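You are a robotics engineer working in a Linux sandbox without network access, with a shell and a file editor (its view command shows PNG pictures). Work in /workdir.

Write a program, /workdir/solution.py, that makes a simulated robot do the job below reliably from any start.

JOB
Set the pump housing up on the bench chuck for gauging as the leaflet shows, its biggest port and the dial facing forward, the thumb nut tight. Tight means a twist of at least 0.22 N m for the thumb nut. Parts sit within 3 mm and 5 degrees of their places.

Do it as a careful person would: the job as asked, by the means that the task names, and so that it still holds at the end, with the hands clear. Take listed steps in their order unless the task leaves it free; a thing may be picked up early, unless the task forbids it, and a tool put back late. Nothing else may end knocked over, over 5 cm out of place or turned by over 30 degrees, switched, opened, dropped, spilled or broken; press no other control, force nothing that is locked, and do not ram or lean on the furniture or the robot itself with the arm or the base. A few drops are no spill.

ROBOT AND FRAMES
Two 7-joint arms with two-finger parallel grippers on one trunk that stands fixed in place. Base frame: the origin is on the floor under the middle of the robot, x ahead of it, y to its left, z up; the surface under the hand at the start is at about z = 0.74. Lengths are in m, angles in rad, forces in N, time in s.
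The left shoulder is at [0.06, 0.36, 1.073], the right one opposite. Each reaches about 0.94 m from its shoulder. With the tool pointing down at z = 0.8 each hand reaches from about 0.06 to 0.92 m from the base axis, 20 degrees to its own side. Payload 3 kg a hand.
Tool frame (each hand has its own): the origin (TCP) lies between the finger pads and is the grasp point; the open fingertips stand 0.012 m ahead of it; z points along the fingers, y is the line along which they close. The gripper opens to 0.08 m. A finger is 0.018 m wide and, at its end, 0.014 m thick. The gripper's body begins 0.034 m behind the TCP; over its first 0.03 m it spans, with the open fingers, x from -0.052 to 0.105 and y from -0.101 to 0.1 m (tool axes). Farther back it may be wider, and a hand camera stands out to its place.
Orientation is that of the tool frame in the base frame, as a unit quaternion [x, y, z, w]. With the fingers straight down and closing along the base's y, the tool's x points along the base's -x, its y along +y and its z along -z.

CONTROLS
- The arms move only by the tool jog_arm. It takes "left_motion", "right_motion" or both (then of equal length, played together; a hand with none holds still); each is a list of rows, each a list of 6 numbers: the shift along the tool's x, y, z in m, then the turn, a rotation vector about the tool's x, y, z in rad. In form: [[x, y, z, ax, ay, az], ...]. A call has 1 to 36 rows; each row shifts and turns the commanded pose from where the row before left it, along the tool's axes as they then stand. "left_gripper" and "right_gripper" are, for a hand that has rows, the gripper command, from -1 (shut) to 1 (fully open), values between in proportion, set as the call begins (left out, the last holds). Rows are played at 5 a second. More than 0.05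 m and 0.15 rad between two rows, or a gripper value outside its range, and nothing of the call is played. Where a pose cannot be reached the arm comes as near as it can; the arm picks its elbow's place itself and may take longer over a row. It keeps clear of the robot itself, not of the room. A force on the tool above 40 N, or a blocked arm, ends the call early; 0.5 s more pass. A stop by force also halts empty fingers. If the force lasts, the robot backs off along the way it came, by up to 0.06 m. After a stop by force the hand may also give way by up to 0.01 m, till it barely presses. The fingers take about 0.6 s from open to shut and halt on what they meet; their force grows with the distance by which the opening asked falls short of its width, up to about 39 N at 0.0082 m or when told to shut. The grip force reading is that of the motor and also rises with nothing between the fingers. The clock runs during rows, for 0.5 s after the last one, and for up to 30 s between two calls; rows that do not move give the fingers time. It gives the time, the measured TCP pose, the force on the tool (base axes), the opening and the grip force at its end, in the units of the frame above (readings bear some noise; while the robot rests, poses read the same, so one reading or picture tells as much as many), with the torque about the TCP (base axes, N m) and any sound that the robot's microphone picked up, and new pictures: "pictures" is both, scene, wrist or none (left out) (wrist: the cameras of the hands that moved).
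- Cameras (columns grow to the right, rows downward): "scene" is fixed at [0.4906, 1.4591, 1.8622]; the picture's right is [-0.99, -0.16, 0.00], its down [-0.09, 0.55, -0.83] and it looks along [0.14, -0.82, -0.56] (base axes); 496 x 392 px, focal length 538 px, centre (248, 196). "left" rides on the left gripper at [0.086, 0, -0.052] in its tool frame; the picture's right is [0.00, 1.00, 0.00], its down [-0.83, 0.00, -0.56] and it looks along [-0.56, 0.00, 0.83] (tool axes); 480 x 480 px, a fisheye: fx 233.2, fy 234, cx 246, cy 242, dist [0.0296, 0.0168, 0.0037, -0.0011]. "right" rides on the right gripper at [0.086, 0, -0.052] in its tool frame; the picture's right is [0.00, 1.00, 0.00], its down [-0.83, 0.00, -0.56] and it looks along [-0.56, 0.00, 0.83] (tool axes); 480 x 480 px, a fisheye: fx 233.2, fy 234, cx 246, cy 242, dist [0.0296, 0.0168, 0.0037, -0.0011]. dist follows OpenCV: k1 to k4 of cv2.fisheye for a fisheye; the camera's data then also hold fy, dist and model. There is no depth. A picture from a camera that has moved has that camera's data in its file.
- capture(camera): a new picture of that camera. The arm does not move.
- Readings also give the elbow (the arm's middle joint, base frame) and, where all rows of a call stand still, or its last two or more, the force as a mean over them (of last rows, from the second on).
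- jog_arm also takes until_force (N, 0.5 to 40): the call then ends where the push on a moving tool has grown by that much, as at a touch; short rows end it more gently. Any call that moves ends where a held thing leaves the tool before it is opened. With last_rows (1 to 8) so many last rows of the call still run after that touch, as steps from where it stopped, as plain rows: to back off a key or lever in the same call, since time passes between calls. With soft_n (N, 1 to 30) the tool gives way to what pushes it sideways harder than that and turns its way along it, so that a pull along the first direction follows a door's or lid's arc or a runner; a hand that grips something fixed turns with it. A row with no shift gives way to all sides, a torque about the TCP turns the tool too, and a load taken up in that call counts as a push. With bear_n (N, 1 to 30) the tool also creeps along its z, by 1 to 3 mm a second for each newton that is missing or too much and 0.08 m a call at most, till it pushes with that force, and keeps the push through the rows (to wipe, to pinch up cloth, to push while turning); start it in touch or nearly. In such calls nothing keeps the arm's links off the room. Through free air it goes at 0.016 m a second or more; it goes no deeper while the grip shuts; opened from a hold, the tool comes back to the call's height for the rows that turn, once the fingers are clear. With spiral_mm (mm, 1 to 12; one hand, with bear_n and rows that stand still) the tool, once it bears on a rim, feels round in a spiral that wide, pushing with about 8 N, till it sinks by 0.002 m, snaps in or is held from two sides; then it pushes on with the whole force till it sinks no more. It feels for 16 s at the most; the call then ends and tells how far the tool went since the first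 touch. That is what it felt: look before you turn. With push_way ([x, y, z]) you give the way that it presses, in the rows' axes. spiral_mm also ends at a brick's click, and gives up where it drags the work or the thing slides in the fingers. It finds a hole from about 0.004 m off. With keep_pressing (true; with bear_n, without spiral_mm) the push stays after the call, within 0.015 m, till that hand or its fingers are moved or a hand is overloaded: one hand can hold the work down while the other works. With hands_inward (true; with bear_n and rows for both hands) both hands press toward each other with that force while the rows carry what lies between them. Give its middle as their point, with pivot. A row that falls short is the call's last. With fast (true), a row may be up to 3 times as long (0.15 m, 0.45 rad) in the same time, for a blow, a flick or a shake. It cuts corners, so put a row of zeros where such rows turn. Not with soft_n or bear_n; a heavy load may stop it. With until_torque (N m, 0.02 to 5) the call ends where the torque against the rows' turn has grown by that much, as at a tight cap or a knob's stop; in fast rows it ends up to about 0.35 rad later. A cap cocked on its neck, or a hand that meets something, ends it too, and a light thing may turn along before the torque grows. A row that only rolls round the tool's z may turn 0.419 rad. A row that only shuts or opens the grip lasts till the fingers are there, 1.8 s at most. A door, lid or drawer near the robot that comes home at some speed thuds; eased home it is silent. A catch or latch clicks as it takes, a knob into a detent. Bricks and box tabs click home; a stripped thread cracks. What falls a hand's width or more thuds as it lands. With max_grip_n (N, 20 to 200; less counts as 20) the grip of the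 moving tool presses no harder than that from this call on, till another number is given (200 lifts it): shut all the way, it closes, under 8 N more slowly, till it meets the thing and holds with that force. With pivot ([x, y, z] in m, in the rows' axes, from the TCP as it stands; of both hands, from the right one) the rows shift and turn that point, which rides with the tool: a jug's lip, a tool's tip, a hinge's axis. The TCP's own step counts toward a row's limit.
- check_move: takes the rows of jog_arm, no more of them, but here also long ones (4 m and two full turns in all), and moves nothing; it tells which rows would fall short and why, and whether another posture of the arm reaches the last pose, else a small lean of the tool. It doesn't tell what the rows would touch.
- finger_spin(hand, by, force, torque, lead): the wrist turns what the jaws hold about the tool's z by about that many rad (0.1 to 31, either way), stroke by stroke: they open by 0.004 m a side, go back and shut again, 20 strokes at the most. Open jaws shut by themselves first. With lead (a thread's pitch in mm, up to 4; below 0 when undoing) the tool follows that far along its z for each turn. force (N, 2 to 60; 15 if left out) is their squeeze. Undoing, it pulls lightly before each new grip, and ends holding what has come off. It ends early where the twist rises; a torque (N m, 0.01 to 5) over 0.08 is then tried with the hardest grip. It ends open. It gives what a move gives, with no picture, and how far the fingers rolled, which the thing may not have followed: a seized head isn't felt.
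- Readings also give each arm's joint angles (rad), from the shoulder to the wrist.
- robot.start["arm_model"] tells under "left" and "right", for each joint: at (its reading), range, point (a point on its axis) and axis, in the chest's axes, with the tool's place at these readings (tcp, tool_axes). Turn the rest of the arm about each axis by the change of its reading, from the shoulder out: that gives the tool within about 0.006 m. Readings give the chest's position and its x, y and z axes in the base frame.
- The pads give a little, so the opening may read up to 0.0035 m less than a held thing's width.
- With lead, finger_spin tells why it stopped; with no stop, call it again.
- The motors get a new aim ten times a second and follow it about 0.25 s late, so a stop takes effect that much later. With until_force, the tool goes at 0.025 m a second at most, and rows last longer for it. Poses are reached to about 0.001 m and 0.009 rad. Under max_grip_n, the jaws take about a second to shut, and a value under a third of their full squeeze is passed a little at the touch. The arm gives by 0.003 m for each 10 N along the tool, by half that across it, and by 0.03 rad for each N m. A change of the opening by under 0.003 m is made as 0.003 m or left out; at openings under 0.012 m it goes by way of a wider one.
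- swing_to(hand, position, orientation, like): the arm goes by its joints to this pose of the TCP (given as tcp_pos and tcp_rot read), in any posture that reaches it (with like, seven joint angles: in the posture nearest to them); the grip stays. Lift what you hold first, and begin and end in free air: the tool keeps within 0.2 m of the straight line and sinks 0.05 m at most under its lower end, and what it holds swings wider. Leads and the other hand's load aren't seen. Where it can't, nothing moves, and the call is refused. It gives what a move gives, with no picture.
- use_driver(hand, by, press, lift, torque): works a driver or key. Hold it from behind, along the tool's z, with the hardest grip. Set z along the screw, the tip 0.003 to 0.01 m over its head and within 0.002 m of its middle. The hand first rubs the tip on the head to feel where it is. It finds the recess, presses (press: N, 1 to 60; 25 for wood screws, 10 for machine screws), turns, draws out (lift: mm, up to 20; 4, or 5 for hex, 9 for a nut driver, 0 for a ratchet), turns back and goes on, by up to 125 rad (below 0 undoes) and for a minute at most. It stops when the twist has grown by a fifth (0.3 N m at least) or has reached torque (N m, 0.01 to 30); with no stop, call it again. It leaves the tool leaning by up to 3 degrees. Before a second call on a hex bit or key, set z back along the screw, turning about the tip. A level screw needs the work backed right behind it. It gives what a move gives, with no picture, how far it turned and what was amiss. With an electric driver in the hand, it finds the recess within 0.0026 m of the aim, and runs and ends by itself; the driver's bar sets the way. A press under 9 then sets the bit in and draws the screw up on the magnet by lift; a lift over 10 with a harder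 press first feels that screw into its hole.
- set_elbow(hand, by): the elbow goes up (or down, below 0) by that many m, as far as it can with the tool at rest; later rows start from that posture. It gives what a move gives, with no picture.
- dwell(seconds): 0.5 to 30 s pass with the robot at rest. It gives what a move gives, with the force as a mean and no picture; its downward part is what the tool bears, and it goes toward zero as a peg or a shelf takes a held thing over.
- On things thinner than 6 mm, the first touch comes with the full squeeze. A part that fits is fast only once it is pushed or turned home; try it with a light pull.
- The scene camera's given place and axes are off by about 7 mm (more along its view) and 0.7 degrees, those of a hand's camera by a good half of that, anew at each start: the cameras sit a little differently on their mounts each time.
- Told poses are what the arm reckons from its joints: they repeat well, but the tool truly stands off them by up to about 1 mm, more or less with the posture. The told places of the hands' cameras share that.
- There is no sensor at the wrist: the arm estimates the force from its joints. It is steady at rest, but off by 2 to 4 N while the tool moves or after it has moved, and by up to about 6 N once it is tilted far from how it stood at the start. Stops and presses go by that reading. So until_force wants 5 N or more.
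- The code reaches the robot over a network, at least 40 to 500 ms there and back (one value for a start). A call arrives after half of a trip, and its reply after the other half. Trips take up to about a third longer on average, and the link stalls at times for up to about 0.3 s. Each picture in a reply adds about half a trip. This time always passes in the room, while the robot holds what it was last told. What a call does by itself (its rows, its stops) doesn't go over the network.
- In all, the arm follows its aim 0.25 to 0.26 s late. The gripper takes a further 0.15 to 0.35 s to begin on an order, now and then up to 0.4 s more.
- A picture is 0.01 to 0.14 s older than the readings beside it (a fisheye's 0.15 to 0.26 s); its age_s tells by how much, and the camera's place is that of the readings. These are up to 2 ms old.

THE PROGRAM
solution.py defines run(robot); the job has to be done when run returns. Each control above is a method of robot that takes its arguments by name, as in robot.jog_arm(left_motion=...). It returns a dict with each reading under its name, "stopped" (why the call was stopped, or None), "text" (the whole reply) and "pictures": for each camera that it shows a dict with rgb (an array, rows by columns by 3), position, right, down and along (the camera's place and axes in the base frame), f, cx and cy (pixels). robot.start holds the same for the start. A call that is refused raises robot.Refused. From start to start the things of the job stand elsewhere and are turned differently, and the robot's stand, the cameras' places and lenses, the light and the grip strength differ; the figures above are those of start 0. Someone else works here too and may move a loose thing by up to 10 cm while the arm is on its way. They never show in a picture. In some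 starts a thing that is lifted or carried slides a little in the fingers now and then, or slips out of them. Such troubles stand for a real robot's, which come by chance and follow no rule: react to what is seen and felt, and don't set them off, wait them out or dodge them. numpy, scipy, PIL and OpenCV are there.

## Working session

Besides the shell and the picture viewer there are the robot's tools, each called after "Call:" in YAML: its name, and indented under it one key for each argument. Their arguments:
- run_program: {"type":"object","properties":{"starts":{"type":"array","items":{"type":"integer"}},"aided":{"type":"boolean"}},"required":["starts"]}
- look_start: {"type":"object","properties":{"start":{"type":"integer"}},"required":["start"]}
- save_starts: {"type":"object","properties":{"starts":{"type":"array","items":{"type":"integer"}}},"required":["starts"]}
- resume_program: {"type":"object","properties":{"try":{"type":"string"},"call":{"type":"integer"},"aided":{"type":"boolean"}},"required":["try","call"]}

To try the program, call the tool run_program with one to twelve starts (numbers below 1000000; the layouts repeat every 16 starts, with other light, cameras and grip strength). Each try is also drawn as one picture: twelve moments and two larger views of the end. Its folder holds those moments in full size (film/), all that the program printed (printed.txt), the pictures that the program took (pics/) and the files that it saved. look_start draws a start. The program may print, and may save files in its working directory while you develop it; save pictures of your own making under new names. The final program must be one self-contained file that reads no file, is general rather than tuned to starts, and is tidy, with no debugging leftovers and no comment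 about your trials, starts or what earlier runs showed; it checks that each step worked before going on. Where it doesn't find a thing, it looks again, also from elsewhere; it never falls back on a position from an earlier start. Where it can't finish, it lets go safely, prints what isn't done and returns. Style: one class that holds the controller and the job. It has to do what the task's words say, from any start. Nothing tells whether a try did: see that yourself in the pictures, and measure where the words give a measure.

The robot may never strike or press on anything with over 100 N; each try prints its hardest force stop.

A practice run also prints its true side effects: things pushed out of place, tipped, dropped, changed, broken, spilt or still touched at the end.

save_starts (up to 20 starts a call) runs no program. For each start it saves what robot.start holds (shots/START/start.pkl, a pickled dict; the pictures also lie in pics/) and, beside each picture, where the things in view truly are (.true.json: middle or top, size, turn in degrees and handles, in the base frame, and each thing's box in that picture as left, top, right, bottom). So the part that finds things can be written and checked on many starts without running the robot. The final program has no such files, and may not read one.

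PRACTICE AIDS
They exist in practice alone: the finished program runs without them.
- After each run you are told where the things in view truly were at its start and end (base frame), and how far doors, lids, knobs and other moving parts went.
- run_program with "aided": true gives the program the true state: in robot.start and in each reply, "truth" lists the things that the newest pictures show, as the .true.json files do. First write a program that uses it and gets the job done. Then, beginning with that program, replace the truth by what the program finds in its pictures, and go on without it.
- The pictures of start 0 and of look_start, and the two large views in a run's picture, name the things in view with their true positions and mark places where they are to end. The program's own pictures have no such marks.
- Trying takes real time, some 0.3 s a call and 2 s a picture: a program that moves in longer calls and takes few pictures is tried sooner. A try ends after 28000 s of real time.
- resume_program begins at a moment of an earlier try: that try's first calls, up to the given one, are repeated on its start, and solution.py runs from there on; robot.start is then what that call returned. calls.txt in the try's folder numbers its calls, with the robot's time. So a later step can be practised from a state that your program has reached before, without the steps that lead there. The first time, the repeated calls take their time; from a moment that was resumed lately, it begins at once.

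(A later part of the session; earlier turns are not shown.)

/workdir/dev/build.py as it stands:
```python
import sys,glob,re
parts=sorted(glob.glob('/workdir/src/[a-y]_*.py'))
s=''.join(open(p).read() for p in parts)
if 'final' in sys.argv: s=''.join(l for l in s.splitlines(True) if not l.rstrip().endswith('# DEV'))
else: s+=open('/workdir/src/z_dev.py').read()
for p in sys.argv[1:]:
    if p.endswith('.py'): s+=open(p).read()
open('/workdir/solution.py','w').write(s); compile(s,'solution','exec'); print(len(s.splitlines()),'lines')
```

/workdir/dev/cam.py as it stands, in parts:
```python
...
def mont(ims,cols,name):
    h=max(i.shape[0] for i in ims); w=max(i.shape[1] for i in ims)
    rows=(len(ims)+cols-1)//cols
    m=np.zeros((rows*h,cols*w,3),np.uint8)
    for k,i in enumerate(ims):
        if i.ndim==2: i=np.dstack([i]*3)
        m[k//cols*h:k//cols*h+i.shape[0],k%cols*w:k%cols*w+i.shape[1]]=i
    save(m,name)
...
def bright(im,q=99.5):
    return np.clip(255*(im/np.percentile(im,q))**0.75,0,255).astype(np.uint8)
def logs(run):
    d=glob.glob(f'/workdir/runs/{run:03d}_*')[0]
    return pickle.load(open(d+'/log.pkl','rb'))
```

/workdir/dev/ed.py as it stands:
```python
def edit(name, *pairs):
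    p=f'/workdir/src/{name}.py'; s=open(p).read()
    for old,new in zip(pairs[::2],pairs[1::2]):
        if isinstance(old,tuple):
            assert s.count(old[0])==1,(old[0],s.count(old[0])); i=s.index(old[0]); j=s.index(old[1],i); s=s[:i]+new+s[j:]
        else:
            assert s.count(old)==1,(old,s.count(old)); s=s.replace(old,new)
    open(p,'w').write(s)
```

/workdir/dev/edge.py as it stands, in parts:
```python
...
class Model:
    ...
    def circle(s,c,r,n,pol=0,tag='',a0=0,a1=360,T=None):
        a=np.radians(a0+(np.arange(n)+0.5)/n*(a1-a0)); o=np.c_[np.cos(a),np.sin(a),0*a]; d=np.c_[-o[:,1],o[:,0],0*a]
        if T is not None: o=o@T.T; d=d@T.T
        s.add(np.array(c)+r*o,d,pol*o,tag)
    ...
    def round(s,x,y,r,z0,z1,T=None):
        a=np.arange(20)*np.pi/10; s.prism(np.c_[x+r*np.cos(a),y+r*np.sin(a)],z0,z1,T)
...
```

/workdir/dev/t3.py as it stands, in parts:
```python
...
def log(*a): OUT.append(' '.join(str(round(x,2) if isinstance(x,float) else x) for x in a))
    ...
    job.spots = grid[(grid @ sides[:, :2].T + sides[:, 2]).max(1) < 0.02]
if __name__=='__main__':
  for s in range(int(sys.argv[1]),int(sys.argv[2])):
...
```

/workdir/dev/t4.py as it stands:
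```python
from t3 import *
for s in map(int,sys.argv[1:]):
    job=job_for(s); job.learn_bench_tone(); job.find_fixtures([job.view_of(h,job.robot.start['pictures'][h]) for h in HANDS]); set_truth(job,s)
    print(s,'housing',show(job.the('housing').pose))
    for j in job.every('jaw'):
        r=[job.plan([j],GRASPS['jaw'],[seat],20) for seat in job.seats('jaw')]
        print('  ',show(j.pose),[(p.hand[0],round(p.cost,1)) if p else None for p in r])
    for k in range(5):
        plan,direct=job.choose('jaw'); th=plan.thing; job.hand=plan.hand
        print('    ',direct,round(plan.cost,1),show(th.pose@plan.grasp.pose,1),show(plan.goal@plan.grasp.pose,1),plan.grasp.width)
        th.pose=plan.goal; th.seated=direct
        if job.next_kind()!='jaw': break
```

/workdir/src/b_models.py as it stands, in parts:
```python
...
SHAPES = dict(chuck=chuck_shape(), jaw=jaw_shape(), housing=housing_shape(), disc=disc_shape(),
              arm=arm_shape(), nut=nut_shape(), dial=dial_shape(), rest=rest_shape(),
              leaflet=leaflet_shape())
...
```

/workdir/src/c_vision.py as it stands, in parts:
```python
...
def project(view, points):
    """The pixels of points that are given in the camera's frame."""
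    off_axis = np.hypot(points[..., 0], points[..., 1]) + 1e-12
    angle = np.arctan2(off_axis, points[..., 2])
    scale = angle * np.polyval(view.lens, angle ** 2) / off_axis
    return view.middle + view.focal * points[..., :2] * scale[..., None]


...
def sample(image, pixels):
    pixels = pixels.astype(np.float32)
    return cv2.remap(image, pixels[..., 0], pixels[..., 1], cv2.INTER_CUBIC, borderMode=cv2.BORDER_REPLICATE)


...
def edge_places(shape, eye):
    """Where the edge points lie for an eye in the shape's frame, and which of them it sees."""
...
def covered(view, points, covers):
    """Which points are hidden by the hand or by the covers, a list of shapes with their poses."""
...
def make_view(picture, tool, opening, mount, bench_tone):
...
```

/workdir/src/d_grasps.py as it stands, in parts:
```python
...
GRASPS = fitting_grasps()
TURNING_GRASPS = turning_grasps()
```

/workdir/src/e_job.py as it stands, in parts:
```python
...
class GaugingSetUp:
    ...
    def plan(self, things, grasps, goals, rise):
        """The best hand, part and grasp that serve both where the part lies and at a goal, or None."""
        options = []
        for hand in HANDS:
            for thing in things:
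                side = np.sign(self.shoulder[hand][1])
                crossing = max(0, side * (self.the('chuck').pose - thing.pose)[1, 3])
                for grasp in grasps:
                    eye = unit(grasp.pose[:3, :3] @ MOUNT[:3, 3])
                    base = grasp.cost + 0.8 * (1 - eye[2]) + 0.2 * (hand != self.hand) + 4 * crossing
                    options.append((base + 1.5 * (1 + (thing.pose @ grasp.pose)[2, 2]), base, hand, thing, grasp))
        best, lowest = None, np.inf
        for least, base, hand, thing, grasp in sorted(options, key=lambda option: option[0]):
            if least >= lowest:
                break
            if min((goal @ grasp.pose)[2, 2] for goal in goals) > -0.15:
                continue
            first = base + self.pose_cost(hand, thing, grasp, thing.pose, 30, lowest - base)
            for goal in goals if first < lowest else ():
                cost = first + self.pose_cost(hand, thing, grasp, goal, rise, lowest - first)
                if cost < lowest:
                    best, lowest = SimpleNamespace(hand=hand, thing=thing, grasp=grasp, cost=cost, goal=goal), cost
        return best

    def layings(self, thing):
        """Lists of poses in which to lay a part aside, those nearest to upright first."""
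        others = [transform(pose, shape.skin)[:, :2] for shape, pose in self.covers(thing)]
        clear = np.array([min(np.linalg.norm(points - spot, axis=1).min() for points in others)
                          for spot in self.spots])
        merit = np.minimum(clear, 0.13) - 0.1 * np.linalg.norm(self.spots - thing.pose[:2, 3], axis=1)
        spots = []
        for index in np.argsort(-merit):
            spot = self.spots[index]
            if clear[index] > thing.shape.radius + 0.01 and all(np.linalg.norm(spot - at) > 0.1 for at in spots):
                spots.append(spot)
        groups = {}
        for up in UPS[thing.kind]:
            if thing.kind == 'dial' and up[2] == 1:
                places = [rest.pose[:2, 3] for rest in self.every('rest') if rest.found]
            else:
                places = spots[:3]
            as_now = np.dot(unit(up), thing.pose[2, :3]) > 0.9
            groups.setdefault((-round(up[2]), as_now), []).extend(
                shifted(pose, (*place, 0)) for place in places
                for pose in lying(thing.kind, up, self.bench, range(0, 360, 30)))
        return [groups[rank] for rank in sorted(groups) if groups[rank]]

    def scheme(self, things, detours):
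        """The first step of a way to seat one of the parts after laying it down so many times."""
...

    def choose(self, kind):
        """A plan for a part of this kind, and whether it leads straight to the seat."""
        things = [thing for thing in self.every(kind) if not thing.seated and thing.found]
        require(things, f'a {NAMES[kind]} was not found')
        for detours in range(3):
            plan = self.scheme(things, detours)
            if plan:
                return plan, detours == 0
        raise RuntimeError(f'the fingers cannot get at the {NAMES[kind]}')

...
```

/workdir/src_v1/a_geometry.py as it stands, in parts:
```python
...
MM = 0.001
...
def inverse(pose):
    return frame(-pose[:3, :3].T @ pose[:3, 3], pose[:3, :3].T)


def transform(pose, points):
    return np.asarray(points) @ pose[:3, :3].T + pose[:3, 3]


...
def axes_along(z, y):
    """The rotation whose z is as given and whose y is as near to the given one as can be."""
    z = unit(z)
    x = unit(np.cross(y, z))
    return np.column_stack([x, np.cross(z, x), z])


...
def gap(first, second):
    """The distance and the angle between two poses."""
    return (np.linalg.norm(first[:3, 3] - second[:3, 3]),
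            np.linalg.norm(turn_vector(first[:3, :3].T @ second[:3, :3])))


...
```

```bash
cd /workdir/dev; python3 - <<'E'
from ed import edit
edit('e_job',
("        for thing in things:\n            start = thing.pose","    def choose("),'''        for thing in things:
            start = thing.pose
            for goals in self.layings(thing):
                plans = []
                for _ in range(6):
                    plan = goals and self.plan([thing], GRASPS[kind] + TURNING_GRASPS[kind], goals, 20)
                    if not plan:
                        break
                    thing.pose = plan.goal
                    onward = self.scheme([thing], detours - 1)
                    thing.pose = start
                    if onward:
                        plan.cost += onward.cost
                        plans.append(plan)
                        if onward.cost < 1.2 or detours > 1:
                            break
                    goals = [goal for goal in goals if gap(goal, plan.goal)[1] > 0.1]
                if plans:
                    return min(plans, key=lambda plan: plan.cost)
        return None

''',
'''            spot = self.spots[index]
            if clear[index] > thing.shape.radius + 0.01 and all(np.linalg.norm(spot - at) > 0.1 for at in spots):
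                spots.append(spot)
''','''            apart = all(np.linalg.norm(self.spots[index] - spot) > 0.07 for spot in spots)
            if apart and clear[index] > thing.shape.radius + 0.01 and merit[index] > merit.max() - 0.035:
                spots.append(self.spots[index])
''')
E
python3 t4.py 7 12 | grep -E 'True|False'; python3 build.py
```

```text
     True 0.6 (0.71 0.15 cam 101 z[0.00 0.00]) (0.78 0.05 cam -120 z[0.00 0.00]) 20.6
     True 1.1 (0.67 0.22 cam 115 z[-0.14 0.31]) (0.71 0.02 cam -0 z[0.34 -0.00]) 20.6
     False 2.1 (0.63 0.08 cam 159 z[0.00 0.00]) (0.75 0.18 cam 60 z[0.00 0.00]) 49.8
     True 1.3 (0.75 0.18 cam -30 z[-0.15 0.09]) (0.78 -0.01 cam 120 z[0.09 -0.15]) 20.6
     True 0.8 (0.55 0.10 cam -107 z[-0.05 -0.17]) (0.78 0.05 cam 60 z[0.09 0.15]) 20.6
     True 0.9 (0.58 0.19 cam 104 z[-0.08 0.33]) (0.73 0.02 cam -0 z[0.34 -0.00]) 20.6
     False 2.1 (0.85 0.23 cam 169 z[0.17 -0.03]) (0.77 0.22 cam -120 z[0.09 0.15]) 49.8
     True 1.0 (0.77 0.22 cam 150 z[0.15 -0.09]) (0.78 -0.01 cam 120 z[0.09 -0.15]) 20.6
1582 lines
```

Call:
run_program:
  starts: [7,12]
  aided: true

```text
start 7: the program ran to its end; ended at 643 s after 240 calls; force stops 0; side effects: none; picture: runs/012_start7/film.png
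truly, at the start (base frame, m): top jaw middle [0.631, 0.084, 0.754], turned -111.0 degrees; top jaw middle [0.71, 0.156, 0.754], turned -79.0 degrees; top jaw middle [0.663, 0.238, 0.754], turned -65.0 degrees; pump housing middle [0.742, 0.357, 0.784], turned -89.0 degrees; setting disc middle [0.602, -0.125, 0.775], turned -83.0 degrees; gauge arm middle [0.713, -0.256, 0.747], turned -71.0 degrees; dial gauge middle [0.839, -0.254, 0.802], turned -124.0 degrees; thumb nut middle [0.568, -0.311, 0.754], turned -73.0 degrees
truly, at the end (base frame, m): top jaw middle [0.775, -0.006, 0.827], turned -60.0 degrees; top jaw middle [0.775, 0.046, 0.827], turned 60.0 degrees; top jaw middle [0.73, 0.02, 0.827], turned -180.0 degrees; pump housing middle [0.756, 0.019, 0.874], turned -102.0 degrees; setting disc middle [0.759, 0.02, 0.899], turned -53.0 degrees; gauge arm middle [0.76, -0.029, 0.972], turned -90.0 degrees; dial gauge middle [0.759, 0.02, 0.991], turned -90.0 degrees; thumb nut middle [0.76, -0.077, 0.993], turned -86.0 degrees
Setback: something has been moved.
Setback: a setting disc was not found.
The set-up is complete.
real s 759 cpu 91 views 80

start 12: the program ran to its end; ended at 678 s after 260 calls; force stops 0; side effects: none; picture: runs/012_start12/film.png
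truly, at the start (base frame, m): top jaw middle [0.58, 0.199, 0.754], turned -76.0 degrees; top jaw middle [0.554, 0.102, 0.754], turned -107.0 degrees; top jaw middle [0.855, 0.225, 0.754], turned -101.0 degrees; pump housing middle [0.748, 0.391, 0.784], turned -43.0 degrees; setting disc middle [0.591, -0.087, 0.775], turned -71.0 degrees; gauge arm middle [0.712, -0.215, 0.747], turned -56.0 degrees; dial gauge middle [0.845, -0.292, 0.802], turned -73.0 degrees; thumb nut middle [0.6, -0.211, 0.754], turned -76.0 degrees
truly, at the end (base frame, m): top jaw middle [0.73, 0.02, 0.827], turned 179.0 degrees; top jaw middle [0.775, 0.046, 0.827], turned 61.0 degrees; top jaw middle [0.775, -0.006, 0.827], turned -60.0 degrees; pump housing middle [0.758, 0.018, 0.874], turned -103.0 degrees; setting disc middle [0.76, 0.019, 0.899], turned 79.0 degrees; gauge arm middle [0.76, -0.029, 0.972], turned -90.0 degrees; dial gauge middle [0.76, 0.02, 0.991], turned -89.0 degrees; thumb nut middle [0.76, -0.077, 0.993], turned -101.0 degrees
Setback: something has been moved.
Setback: something has been moved.
Setback: something has been moved.
The set-up is complete.
real s 791 cpu 93 views 87
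```

```bash
cd /workdir; ls runs; grep -v '  view ' runs/*_start7/log.txt | cut -c1-170
```

```text
002_start0
003_start6
004_start8
005_start13
006_start13
008_start8
009_start8
010_start8
011_start8
012_start12
012_start7
chuck 0.797 (753.7 26.2 741.9 yaw 0.2 up[-0.2 0.1 1.00])
leaflet 0.791 (905.2 31.5 740.3 yaw 18.9 up[0.0 -0.1 1.00])
calibrated right 6 [-2.57 -0.12  1.41 -4.22  1.33 -1.17] (759.9 20.1 739.8 yaw 0.1 up[0.0 -0.1 1.00]) 0.782
calibrated left 6 [-3.79  2.14  6.72 -3.69 -6.94  4.71] (760.0 19.9 739.9 yaw -0.2 up[-0.0 -0.0 1.00]) 0.856
   leads leaflet 0.78/0.78
  found leaflet 0.78 (905.9 30.3 743.6 yaw 18.9 up[0.4 -0.0 1.00]) truth [0.996, 0.06, 0.873] yaw -71.0 tilt 0 d [5.5 2.6 0.9]
   leads housing 0.91/0.92 0.67/0.67 0.65/0.66 0.64/0.65 0.54/0.55
  found housing 0.91 (745.0 358.1 740.2 yaw 13.8 up[0.2 -0.1 1.00]) truth [0.742, 0.357, 0.784] yaw -89.0 tilt 0 d [3.8 1.1 0.2]
   leads disc 0.83/0.85 0.18/0.19 0.21/0.22 0.11/0.12 0.03/0.03
  found disc 0.83 (601.3 -125.3 739.2 yaw 0.0 up[0.0 0.1 1.00]) truth [0.602, -0.125, 0.775] yaw -83.0 tilt 0 d [-0.7 -0.3 -0.7]
   leads arm 0.83/0.84 0.61/0.66 0.54/0.55 0.43/0.45 0.54/0.56
  found arm 0.83 (728.5 -301.4 740.5 yaw 108.7 up[-0.1 0.0 1.00]) truth [0.713, -0.256, 0.747] yaw -71.0 tilt 0 d [0.  0.3 0.4]
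   leads dial 0.74/0.75 0.48/0.51 0.11/0.15 0.14/0.41 0.06/0.07
  found dial 0.74 (838.9 -254.1 823.9 yaw -34.9 up[-0.0 0.0 1.00]) truth [0.839, -0.254, 0.802] yaw -124.0 tilt 0 d [-0.5  0.1 -0.3]
   leads rest 0.87/0.88 0.87/0.88 0.61/0.62 0.61/0.62 0.15/0.15
  found rest 0.87 (839.1 -254.2 740.0 yaw 144.9 up[-0.1 0.0 1.00]) 
   leads jaw 0.91/0.91 0.86/0.89 0.91/0.92 0.47/0.52 0.64/0.64
  found jaw 0.91 (711.7 149.4 740.5 yaw 101.0 up[-0.1 -0.0 1.00]) truth [0.71, 0.156, 0.754] yaw -79.0 tilt 0 d [0.4 0.2 0.6]
  judge jaw False [-66.86 97.54 -72.89 | 0.1 0.0 -138.8] truth [0.71, 0.156, 0.754] yaw -79.0 tilt 0 d [0.4 0.2 0.6]
   leads jaw 0.91/0.91 0.86/0.89 0.64/0.64 0.57/0.57 0.22/0.43
  found jaw 0.91 (628.9 77.9 740.3 yaw 69.4 up[0.0 0.1 1.00]) truth [0.631, 0.084, 0.754] yaw -111.0 tilt 0 d [0.4 0.4 0.4]
  judge jaw False [-94.05 57.89 -73.07 | -0.1 0.1 69.6] truth [0.631, 0.084, 0.754] yaw -111.0 tilt 0 d [0.4 0.4 0.4]
   leads jaw 0.86/0.89 0.57/0.57 0.24/0.44 0.22/0.43 0.21/0.43
  found jaw 0.86 (665.5 232.1 740.4 yaw 114.5 up[-0.0 0.0 1.00]) truth [0.663, 0.238, 0.754] yaw -65.0 tilt 0 d [-0.4  0.4  0.5]
  judge jaw False [-113.12 180.29 -73.02 | 0.0 -0.0 -125.3] truth [0.663, 0.238, 0.754] yaw -65.0 tilt 0 d [-0.4  0.4  0.5]
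   leads nut 0.81/0.82 0.11/0.37 0.00/0.30 0.19/0.32 0.00/0.00
  found nut 0.81 (567.8 -311.4 739.5 yaw -0.0 up[-0.0 0.0 1.00]) truth [0.568, -0.311, 0.754] yaw -73.0 tilt 0 d [-0.2 -0.4 -0.4]
PLAN jaw left True 0.65 pick (0.711 0.154 0.755 cam 101 z[0.00 0.00]) place (0.776 0.048 0.828 cam -120 z[0.00 0.00]) t 72.3
 approach 0.84 (711.4 149.1 740.3 yaw 100.7 up[-0.1 0.0 1.00]) truth [0.71, 0.156, 0.754] yaw -79.0 tilt 0 d [ 0.1 -0.1  0.4]
 approach 0.74 (711.8 149.2 740.8 yaw 100.9 up[-0.1 0.2 1.00]) truth [0.71, 0.156, 0.754] yaw -79.0 tilt 0 d [0.5 0.  0.9]
 gripped 20.9 23.8 [-0.46 0.35 -0.18 | 0.0 0.5 -0.0]
  held 0.65 [-0.04 -0.13 -0.12 | 0.1 -0.3 -0.1] 20.9
  held 0.71 [-0.07 -0.20 -0.01 | 0.0 -0.3 0.0] 20.9
    base chuck 0.84 [-0.30 0.21 0.02 | 0.0 0.1 0.2]
  hover [0.05 -0.09 8.63 | -0.2 -0.2 0.1]
  held 0.69 [-0.06 -0.17 -0.02 | 0.1 -0.3 0.1] 20.9
    base chuck 0.82 [-1.17 0.92 -0.19 | 0.3 0.3 -0.2]
  hover [-0.26 -0.18 1.07 | 0.1 0.1 -0.6]
  down [0.34 -0.09 0.46 | 0.0 -0.1 0.0] [0.3, -1.5, 4.2]
  press {} [0.40 -0.18 0.46 | 0.0 0.1 0.1] [-2.0, -0.4, 8.6]
  released 0.71 (778.8 51.9 813.7 yaw -120.4 up[-0.3 -0.7 1.00])
  judge jaw True [0.24 0.05 0.29 | 0.7 -0.2 -0.2] truth [0.775, 0.046, 0.827] yaw 60.0 tilt 0 d [ 0.3 -0.2  0.7]
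PLAN jaw left True 1.07 pick (0.669 0.225 0.758 cam 115 z[-0.14 0.31]) place (0.715 0.020 0.830 cam -0 z[0.34 -0.00]) t 131.5
 approach 0.8 (665.8 231.8 740.2 yaw 114.3 up[-0.1 0.1 1.00]) truth [0.663, 0.238, 0.754] yaw -65.0 tilt 0 d [-0.   0.1  0.3]
 approach 0.73 (666.0 231.6 739.7 yaw 114.4 up[-0.1 0.2 1.00]) truth [0.663, 0.238, 0.754] yaw -65.0 tilt 0 d [ 0.2 -0.1 -0.3]
 gripped 20.9 23.9 [-0.11 -0.08 0.20 | 0.0 0.2 0.2]
  held 0.67 [-0.22 -0.05 -0.62 | 0.1 -0.6 0.2] 20.9
  held 0.78 [-0.25 -0.03 -0.60 | -0.1 -0.7 0.3] 20.9
    base chuck 0.83 [-0.32 -0.68 0.06 | -0.0 0.1 -0.1]
  hover [-0.24 -0.77 8.22 | -0.1 -0.3 -0.3]
  held 0.76 [-0.25 -0.02 -0.58 | -0.1 -0.7 0.3] 20.9
    base chuck 0.82 [-0.76 -0.67 -0.11 | 0.0 0.0 -0.1]
  hover [0.55 -0.19 0.55 | 0.1 0.1 0.2]
  down [0.22 0.26 0.29 | -0.2 -0.2 -0.3] [1.1, 1.9, -2.9]
  press {} [0.26 0.17 0.30 | -0.2 -0.3 -0.2] [-2.3, 4.6, 9.2]
  released 0.75 (723.0 19.4 813.4 yaw -0.8 up[0.6 0.3 1.00])
  judge jaw True [0.01 -0.57 0.06 | -0.3 0.6 -0.6] truth [0.73, 0.02, 0.827] yaw -180.0 tilt 0 d [ 0.  -0.6  0.5]
PLAN jaw left False 2.96 pick (0.631 0.084 0.756 cam 159 z[-0.00 -0.00]) place (0.620 0.067 0.756 cam 180 z[0.00 0.00]) t 162.8
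 approach 0.89 (629.1 77.5 740.2 yaw 68.9 up[0.0 0.1 1.00]) truth [0.631, 0.084, 0.754] yaw -111.0 tilt 0 d [ 0.6 -0.1  0.3]
 approach 0.85 (629.1 77.8 740.7 yaw 69.0 up[-0.0 0.1 1.00]) truth [0.631, 0.084, 0.754] yaw -111.0 tilt 0 d [0.6 0.3 0.8]
 gripped 49.7 24.3 [-0.49 -0.10 -0.31 | 0.4 -0.4 -0.1]
  held 0.71 [-0.14 0.08 -0.29 | 0.1 -0.6 -0.1] 49.7
  held 0.55 [-0.13 0.14 -0.32 | -0.2 -0.4 -0.0] 49.7
  hover [0.39 -0.42 8.24 | 0.0 0.3 -0.5]
  held 0.59 [-0.20 0.09 -0.28 | -0.1 -0.5 -0.0] 49.7
  hover [-0.30 -0.05 0.04 | -0.4 -0.3 0.4]
  released 0.86 (619.8 59.4 741.2 yaw 89.1 up[-0.7 0.5 1.00])
  judge jaw False [-158.53 71.66 -72.25 | -0.3 -0.8 -30.7] truth [0.62, 0.066, 0.754] yaw -90.0 tilt 0 d [-0.2  0.5  1.2]
  LOST jaw fallen True
   leads jaw 0.00/0.80 0.00/0.65 0.00/0.57
   leads jaw 0.81/0.86 0.25/0.55 0.58/0.58 0.33/0.58
  found jaw 0.81 (620.4 59.8 739.8 yaw 90.6 up[-1.2 -0.4 1.00]) truth [0.62, 0.066, 0.754] yaw -90.0 tilt 0 d [ 0.   0.6 -0. ]
  judge jaw False [-157.98 72.01 -73.56 | 0.7 -1.0 -29.2] truth [0.62, 0.066, 0.754] yaw -90.0 tilt 0 d [ 0.   0.6 -0. ]
PLAN jaw left True 2.1 pick (0.620 0.076 0.757 cam 90 z[0.02 -0.17]) place (0.770 0.002 0.831 cam 120 z[0.09 -0.15]) t 217.8
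 approach 0.83 (620.5 59.0 739.9 yaw 90.0 up[-1.2 -0.4 1.00]) truth [0.62, 0.066, 0.754] yaw -90.0 tilt 0 d [ 0.2 -0.2  0.1]
 approach 0.63 (619.9 58.7 740.2 yaw 89.9 up[-1.1 -0.3 1.00]) truth [0.62, 0.066, 0.754] yaw -90.0 tilt 0 d [-0.4 -0.4  0.4]
 gripped 20.9 23.7 [-0.28 0.91 0.49 | -0.0 -0.2 -0.0]
  held 0.64 [-0.00 -0.18 -0.24 | 0.4 -0.1 -0.0] 20.9
  held 0.67 [0.19 -0.19 0.11 | 0.4 0.5 -0.0] 20.9
    base chuck 0.69 [-0.07 0.21 -0.35 | 0.1 0.1 -0.0]
  hover [-0.39 0.04 8.31 | 0.4 0.3 0.1]
  held 0.67 [-0.13 -0.16 -0.40 | 0.3 -0.5 0.2] 20.9
    base chuck 0.52 [0.28 -0.35 0.29 | -0.0 0.1 0.0]
  hover [0.02 0.52 -0.59 | -0.7 -0.7 -0.1]
  down [0.34 -0.11 -0.47 | -0.1 0.1 -0.2] [-1.1, 0.0, 1.2]
  press {} [0.40 -0.13 -0.50 | 0.1 -0.0 -0.1] [-5.1, 1.9, 8.8]
  released 0.68 (778.7 -12.2 814.3 yaw 119.6 up[-0.2 0.6 1.00])
  judge jaw True [0.33 0.01 0.86 | -0.6 -0.2 -0.2] truth [0.775, -0.006, 0.827] yaw -60.0 tilt 0 d [ 0.2 -0.1  1.3]
PLAN housing left True 0.52 pick (0.714 0.386 0.818 cam -131 z[-0.12 -0.13]) place (0.736 0.054 0.908 cam -145 z[-0.14 -0.10]) t 252.2
 approach 0.87 (744.3 358.1 740.5 yaw 13.6 up[0.1 -0.0 1.00]) truth [0.742, 0.357, 0.784] yaw -89.0 tilt 0 d [3.  1.1 0.5]
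 approach 0.82 (744.4 357.9 740.2 yaw 13.6 up[0.1 -0.0 1.00]) truth [0.742, 0.357, 0.784] yaw -89.0 tilt 0 d [3.1 0.9 0.2]
 gripped 11.9 23.5 [-0.09 0.44 -0.49 | -0.1 -0.0 0.6]
  held 0.8 [0.00 0.00 0.00 | 0.0 0.0 0.0] 11.9
  held 0.79 [-1.58 2.02 0.98 | -1.4 -0.6 -1.0] 12.2
    base chuck 0.4 [-0.37 -0.01 -0.58 | -0.1 0.1 -0.0]
  hover [-0.98 2.13 9.73 | 1.2 0.2 0.3]
  held 0.77 [0.00 0.00 0.00 | 0.0 -0.0 -0.0] 12.2
    base chuck 0.38 [0.55 -0.30 0.87 | -0.2 -0.1 0.0]
  hover [-0.14 0.99 -1.44 | 0.3 0.2 0.5]
  down [-0.22 -0.78 -0.18 | -0.2 0.0 -0.0] [1.3, -1.6, -5.3]
  press {} [-0.32 -0.58 -0.28 | -0.2 0.0 -0.0] [0.5, -0.7, 0.4]
  released 0.83 (758.6 19.9 830.0 yaw -0.3 up[0.0 -0.1 1.00])
  judge housing True [-1.39 0.06 0.26 | 0.1 0.0 -0.1] truth [0.756, 0.019, 0.874] yaw -102.0 tilt 0 d [ 3.2  0.7 -0. ]
PLAN disc right True 0.56 pick (0.602 -0.128 0.800 cam 105 z[-0.09 0.33]) place (0.759 0.020 0.924 cam -30 z[0.30 -0.17]) t 283.7
 approach 0.87 (602.6 -125.8 738.8 yaw -0.6 up[0.2 0.2 1.00]) truth [0.602, -0.125, 0.775] yaw -83.0 tilt 0 d [ 0.8 -0.7 -1.1]
  LOST arm fallen False
SETBACK something has been moved t 294.9
  LOST disc fallen False
   leads arm 0.00/0.68 0.00/0.48 0.00/0.40 0.00/0.51 0.00/0.29
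   leads arm 0.74/0.81 0.54/0.60 0.43/0.51 0.48/0.50 0.41/0.46
  found arm 0.74 (728.7 -301.5 740.0 yaw 108.8 up[-0.2 -0.0 1.00]) truth [0.713, -0.256, 0.747] yaw -71.0 tilt 0 d [ 0.1  0.1 -0. ]
SETBACK a setting disc was not found t 306.5
   leads disc 0.78/0.79 0.23/0.23 0.21/0.23 0.14/0.15
  found disc 0.78 (602.1 -124.5 738.8 yaw -0.0 up[0.0 -0.0 1.00]) truth [0.602, -0.125, 0.775] yaw -83.0 tilt 0 d [ 0.1  0.5 -1.1]
  judge disc False [-156.44 -144.33 -125.15 | -0.1 0.0 0.3] truth [0.602, -0.125, 0.775] yaw -83.0 tilt 0 d [ 0.1  0.5 -1.1]
PLAN disc right True 0.36 pick (0.602 -0.124 0.799 cam -60 z[0.17 -0.30]) place (0.759 0.020 0.924 cam -30 z[0.30 -0.17]) t 310.7
 approach 0.86 (601.6 -124.1 738.2 yaw 0.1 up[0.2 0.1 1.00]) truth [0.602, -0.125, 0.775] yaw -83.0 tilt 0 d [-0.3  1.  -1.7]
 approach 0.81 (601.4 -123.9 738.1 yaw 0.0 up[0.3 0.1 1.00]) truth [0.602, -0.125, 0.775] yaw -83.0 tilt 0 d [-0.4  1.2 -1.8]
 gripped 23.8 24.3 [0.12 0.17 0.42 | 0.4 -0.1 -0.1]
   slid 0.52 -> 0.59 [0.52 -0.36 -2.07 | 0.2 -1.9 0.1]
  held 0.59 [0.52 -0.36 -2.07 | 0.2 -1.9 0.1] 23.8
   slid 0.61 -> 0.69 [2.21 -0.55 -1.85 | 0.3 -0.9 0.1]
  held 0.69 [2.21 -0.55 -1.85 | 0.3 -0.9 0.1] 23.8
    base housing 0.58 [0.23 -0.19 0.81 | 0.0 0.1 0.5]
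  hover [1.94 -0.23 7.57 | -0.4 -0.9 0.2]
  held 0.66 [2.64 -0.52 0.29 | 0.4 2.6 0.1] 23.8
    base housing 0.67 [0.44 0.13 1.01 | -0.1 0.1 0.3]
  hover [0.91 -0.14 -2.74 | -1.9 -2.8 0.0]
   slid 0.48 -> 0.6 [0.11 -0.66 -2.59 | 0.3 -2.7 0.2]
  held 0.6 [0.11 -0.66 -2.59 | 0.3 -2.7 0.2] 23.8
    base housing 0.81 [0.14 0.09 0.24 | -0.1 0.0 0.3]
  hover [-3.20 2.89 3.76 | 3.2 4.5 0.2]
  held 0.58 [0.72 -0.43 -0.40 | 0.5 0.7 0.2] 23.8
    base housing 0.63 [0.04 -0.31 0.50 | 0.0 0.1 0.4]
  hover [1.54 -2.48 -2.36 | -2.0 -3.0 -0.5]
   slid 0.55 -> 0.71 [1.98 -0.58 -1.89 | 0.4 -1.0 0.1]
  held 0.71 [1.98 -0.58 -1.89 | 0.4 -1.0 0.1] 23.8
    base housing 0.62 [0.13 -0.02 0.89 | -0.0 0.0 0.4]
  hover [1.21 -0.59 1.15 | 0.7 1.4 0.1]
  down [0.85 -0.40 -0.01 | 0.2 0.0 0.1] [-0.8, 2.2, 5.6]
  press {} [0.97 -0.32 -0.11 | 0.3 0.1 -0.2] [0.0, 0.8, 6.8]
  released 0.68 (759.5 20.5 862.6 yaw 29.5 up[-0.9 -0.3 1.00])
  judge disc True [0.95 0.65 -1.36 | 0.2 -0.9 -0.2] truth [0.759, 0.02, 0.899] yaw -53.0 tilt 0 d [-0.   0.3 -1.3]
PLAN arm right True 2.12 pick (0.706 -0.236 0.757 cam -71 z[-0.05 0.16]) place (0.760 -0.008 0.983 cam -90 z[-0.00 0.18]) t 345.6
 approach 0.81 (728.7 -301.5 739.8 yaw 108.8 up[-0.2 -0.0 1.00]) truth [0.713, -0.256, 0.747] yaw -71.0 tilt 0 d [ 0.1  0.2 -0.2]
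 approach 0.87 (728.7 -301.4 739.6 yaw 108.8 up[-0.1 -0.2 1.00]) truth [0.713, -0.256, 0.747] yaw -71.0 tilt 0 d [ 0.2  0.2 -0.3]
 gripped 25.6 23.8 [-0.42 -0.14 -0.33 | -0.3 -0.0 -0.1]
  held 0.8 [-0.14 0.23 0.17 | -0.1 -0.2 -0.1] 25.6
  held 0.83 [-0.11 0.28 0.09 | -0.3 -0.1 -0.1] 25.6
    base chuck 0.28 [-0.00 0.22 0.10 | -0.1 -0.1 0.0]
  hover [1.24 -0.34 8.50 | 0.0 0.2 0.2]
  held 0.81 [-0.11 0.30 0.11 | -0.3 -0.1 -0.1] 25.6
    base chuck 0.29 [0.12 0.49 0.05 | -0.1 -0.1 0.1]
  hover [-1.04 0.39 -0.22 | 0.1 0.1 -0.3]
  down [-0.15 0.94 -1.12 | -0.0 0.1 0.2] [-0.5, 1.6, 4.0]
  press {} [-0.24 0.92 -3.63 | -0.1 0.0 0.3] [1.3, 3.8, 7.5]
  released 0.86 (759.7 -77.1 964.5 yaw 90.1 up[-0.4 2.8 1.00])
  judge arm True [-0.48 0.09 -0.62 | -2.8 -0.5 0.1] truth [0.76, -0.028, 0.97] yaw -90.0 tilt 3 d [-0.5 -0.6 -0.8]
PLAN nut right True 1.02 pick (0.568 -0.311 0.761 cam 90 z[0.00 -0.00]) place (0.760 -0.077 1.000 cam 105 z[-0.00 0.00]) t 379.2
 approach 0.78 (567.9 -311.4 739.5 yaw -0.0 up[-0.0 0.0 1.00]) truth [0.568, -0.311, 0.754] yaw -73.0 tilt 0 d [-0.1 -0.4 -0.4]
 approach 0.63 (567.8 -311.7 739.8 yaw 0.0 up[-0.0 -0.0 1.00]) truth [0.568, -0.311, 0.754] yaw -73.0 tilt 0 d [-0.2 -0.7 -0.1]
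 gripped 32.8 24.1 [-0.59 0.26 -0.01 | 0.1 -0.2 0.2]
  held 0.51 [0.12 -0.25 0.12 | 0.2 0.2 -0.0] 32.8
  held 0.49 [0.10 -0.63 0.04 | 0.0 0.2 0.0] 32.8
    base chuck 0.22 [-0.15 -0.56 -0.29 | -0.0 -0.1 0.1]
  hover [-0.06 -0.08 8.34 | -0.0 -0.1 -0.3]
  held 0.53 [0.29 -0.69 0.04 | -0.1 0.5 0.0] 32.8
    base chuck 0.19 [0.27 -0.42 0.01 | -0.0 -0.1 0.0]
  hover [-0.07 0.09 0.84 | 0.4 -0.1 0.3]
  down [-0.03 -0.30 7.14 | 0.1 -0.2 0.0] [0.6, 1.1, 2.5]
  press {} [-0.05 -0.33 7.14 | 0.1 -0.2 0.0] [-0.9, 0.2, 10.4]
  spin 15.708 [0.7598, -0.0762, 1.0037] 475.2
  spin 15.882 [0.7597, -0.0782, 1.0015] 539.5
   stopped: the twist at the wrist rose to the torque asked for
  spin 6.353 [0.7604, -0.0758, 1.0003] 586.8
  released 0.65 (759.9 -77.1 979.0 yaw 15.1 up[0.3 1.0 1.00])
  judge nut True [-0.27 0.11 -0.21 | -1.1 0.2 0.0] truth [0.76, -0.077, 0.993] yaw -86.0 tilt 0 d [0.  0.1 0.1]
PLAN dial right True 0.36 pick (0.839 -0.254 0.823 cam -35 z[0.28 -0.20]) place (0.760 0.020 1.013 cam 0 z[0.34 0.00]) t 588.3
 approach 0.45 (839.5 -254.3 823.7 yaw -34.3 up[-0.0 -0.0 1.00]) truth [0.839, -0.254, 0.802] yaw -124.0 tilt 0 d [ 0.2 -0.  -0.5]
 gripped 56.2 24.0 [0.57 -0.03 1.67 | -0.0 -0.5 0.1]
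   slid 0.34 -> 0.42 [-1.91 0.15 0.22 | 0.2 -2.9 -0.1]
   slid 0.42 -> 0.6 [-2.11 -0.34 -1.13 | -0.2 1.1 -0.3]
  held 0.6 [-2.11 -0.34 -1.13 | -0.2 1.1 -0.3] 56.2
  held 0.51 [-0.06 -0.10 -2.38 | -0.0 -0.1 -0.1] 56.2
    base arm 0.81 [-0.61 0.65 -0.56 | -0.0 0.0 -0.1]
  hover [4.02 -0.41 10.84 | 0.4 1.0 -0.6]
   slid 0.4 -> 0.53 [-0.65 -0.27 1.08 | 3.1 6.9 1.1]
  held 0.53 [0.00 0.00 0.00 | 0.0 0.0 0.0] 56.2
    base arm 0.78 [-0.26 0.35 -0.74 | 0.0 -0.0 0.1]
  hover [0.96 0.50 -2.51 | 3.2 -6.8 -0.2]
  held 0.59 [0.00 0.00 0.00 | 0.0 0.0 0.0] 56.2
    base arm 0.8 [-0.80 0.55 -0.64 | -0.0 0.0 -0.3]
  hover [-1.89 0.04 1.98 | -0.4 6.7 0.3]
  held 0.48 [0.01 0.07 -0.15 | -0.2 -0.4 -0.1] 56.2
    base arm 0.79 [-0.73 0.48 -0.64 | -0.0 -0.0 -0.0]
  hover [0.36 0.26 0.15 | -0.2 0.2 -0.2]
  down [-0.24 1.25 1.44 | 0.3 0.1 -0.1] [-1.4, 4.7, 5.2]
  press {} [-0.24 1.15 1.44 | 0.3 0.0 -0.2] [-2.1, 4.2, 8.0]
  released 0.67 (758.6 19.6 1011.0 yaw -0.5 up[-2.2 -0.2 1.00])
  judge dial True [-1.50 -0.11 -2.67 | 0.1 -2.3 -0.5] truth [0.759, 0.02, 0.991] yaw -90.0 tilt 0 d [ 0.  -0.3 -2.2]
inspect housing 0.84 [-1.03 -0.33  0.42] 0.2
inspect disc 0.73 [ 0.48  0.05 -1.07] 0.3
inspect arm 0.65 [ 0.    0.17 -1.03] 0.8
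inspect nut 0.54 [ 0.26  0.08 -0.45] 0.5
inspect dial 0.74 [-1.73  0.09  0.29] 1.0
```

View /workdir/runs/012_start7/film.png

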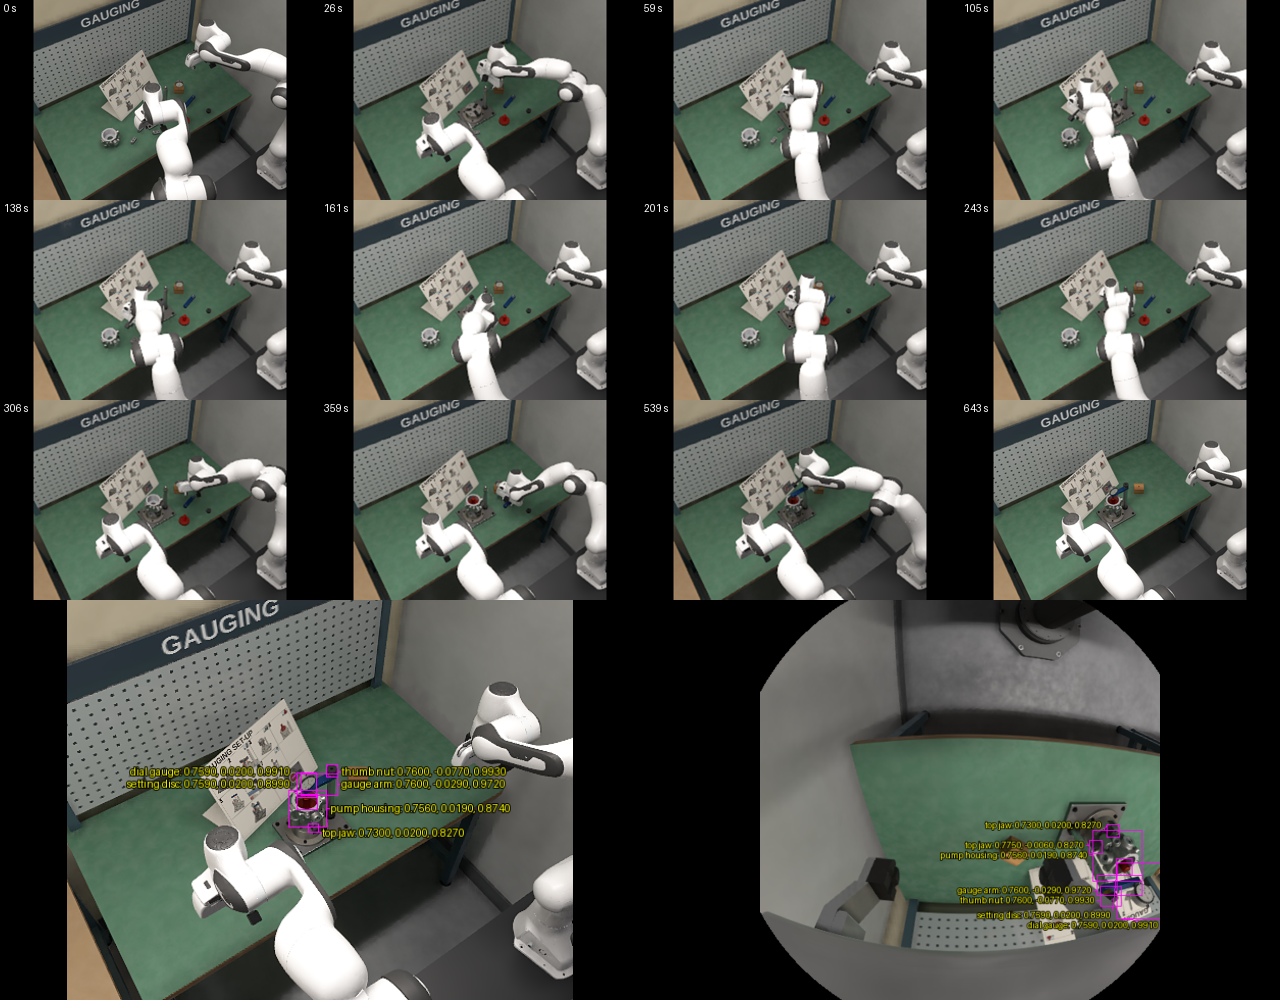

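```bash
cd /workdir/dev; cat > lg.py <<'E'
from t3 import *
from cam import mont,bright,save
def load(run):
    d=glob.glob(f'/workdir/runs/{run}*')[0]
    L,F=pickle.load(open(d+'/log.pkl','rb')); return L,F
def V(e): return make_view(e['pic'],e['tool'],e['opening']*MM,e['mount'],e['tone'])
def covs(e,kind,pose=None):
    return [(SHAPES[k],P) for k,P in e['things'] if k!=kind or (kind=='jaw' and gap(P,pose)[0]>0.012)]
def crop(v,shape,T,n=400,over=True,cov=[],scale=1.25):
    c=transform(T,shape.centre); eye=v.camera[:3,3]; ax=axes_along(c-eye,v.camera[:3,1])
    half=scale*shape.radius/np.linalg.norm(c-eye); t=((np.arange(n)+.5)/n*2-1)*half
    d=t[None,:,None]*ax[:,0]+t[:,None,None]*ax[:,1]+ax[:,2]
    im=np.ascontiguousarray(bright(np.clip(sample(v.image,project(v,d@v.camera[:3,:3])),0,255)))
    if over:
        P,seen=edge_places(shape,inverse(T)[:3,:3]@eye+inverse(T)[:3,3]); W=transform(T,P[seen]); W=W[~covered(v,W,cov)]
        q=(W-eye)@ax; q=(q[:,:2]/q[:,2:]/half+1)*n/2-.5
        for p in q: cv2.circle(im,tuple((p*16).astype(int)),22,(255,0,255) if shape.colour!='red' else (0,255,255),-1,cv2.LINE_AA,4)
    return im
def label(im,s): cv2.putText(im,str(s),(4,14),0,0.5,(255,255,0),1,cv2.LINE_AA); return im
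def sheet(run,kind,pick=None,n=330,cols=4,name='a',over=True):
    L,F=load(run); ims=[]
    fs=[f for f in F if f[1]==kind]
    for i,(k,_,T,sc) in enumerate(fs):
        if pick and i not in pick: continue
        ims.append(label(crop(V(L[k]),SHAPES[kind],T,n,over,covs(L[k],kind,T)),f'{i} v{k} {sc:.2f}'))
    mont(ims,cols,name)
if __name__=='__main__':
    sheet(sys.argv[1],sys.argv[2],eval(sys.argv[3]) if len(sys.argv)>3 else None)
E
python3 - <<'E'
from lg import *
L,F=load('012_start7')
for kind in ('disc','dial','nut','arm'): print(kind,[(i,f[0],round(float(f[3]),2)) for i,f in enumerate(x for x in F if x[1]==kind)])
sheet('012_start7','disc',name='a')
E
```

```text
disc [(0, 26, 0.79), (1, 27, 0.76), (2, 32, 0.83), (3, 34, 0.71), (4, 35, 0.75), (5, 36, 0.71), (6, 46, 0.87), (7, 47, 0.04), (8, 50, 0.86), (9, 51, 0.81), (10, 52, 0.59), (11, 53, 0.69), (12, 54, 0.66), (13, 55, 0.6), (14, 56, 0.58), (15, 57, 0.71)]
dial [(0, 47, 0.67), (1, 59, 0.81), (2, 71, 0.45), (3, 72, 0.6), (4, 73, 0.51), (5, 74, 0.53), (6, 75, 0.59), (7, 76, 0.48)]
nut [(0, 46, 0.22), (1, 47, 0.81), (2, 49, 0.84), (3, 50, 0.79), (4, 51, 0.56), (5, 52, 0.46), (6, 59, 0.65), (7, 65, 0.78), (8, 66, 0.63), (9, 67, 0.51), (10, 68, 0.49), (11, 69, 0.53)]
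arm [(0, 46, 0.2), (1, 49, 0.85), (2, 50, 0.91), (3, 51, 0.92), (4, 52, 0.93), (5, 59, 0.81), (6, 60, 0.87), (7, 61, 0.8), (8, 62, 0.83), (9, 63, 0.81)]
```

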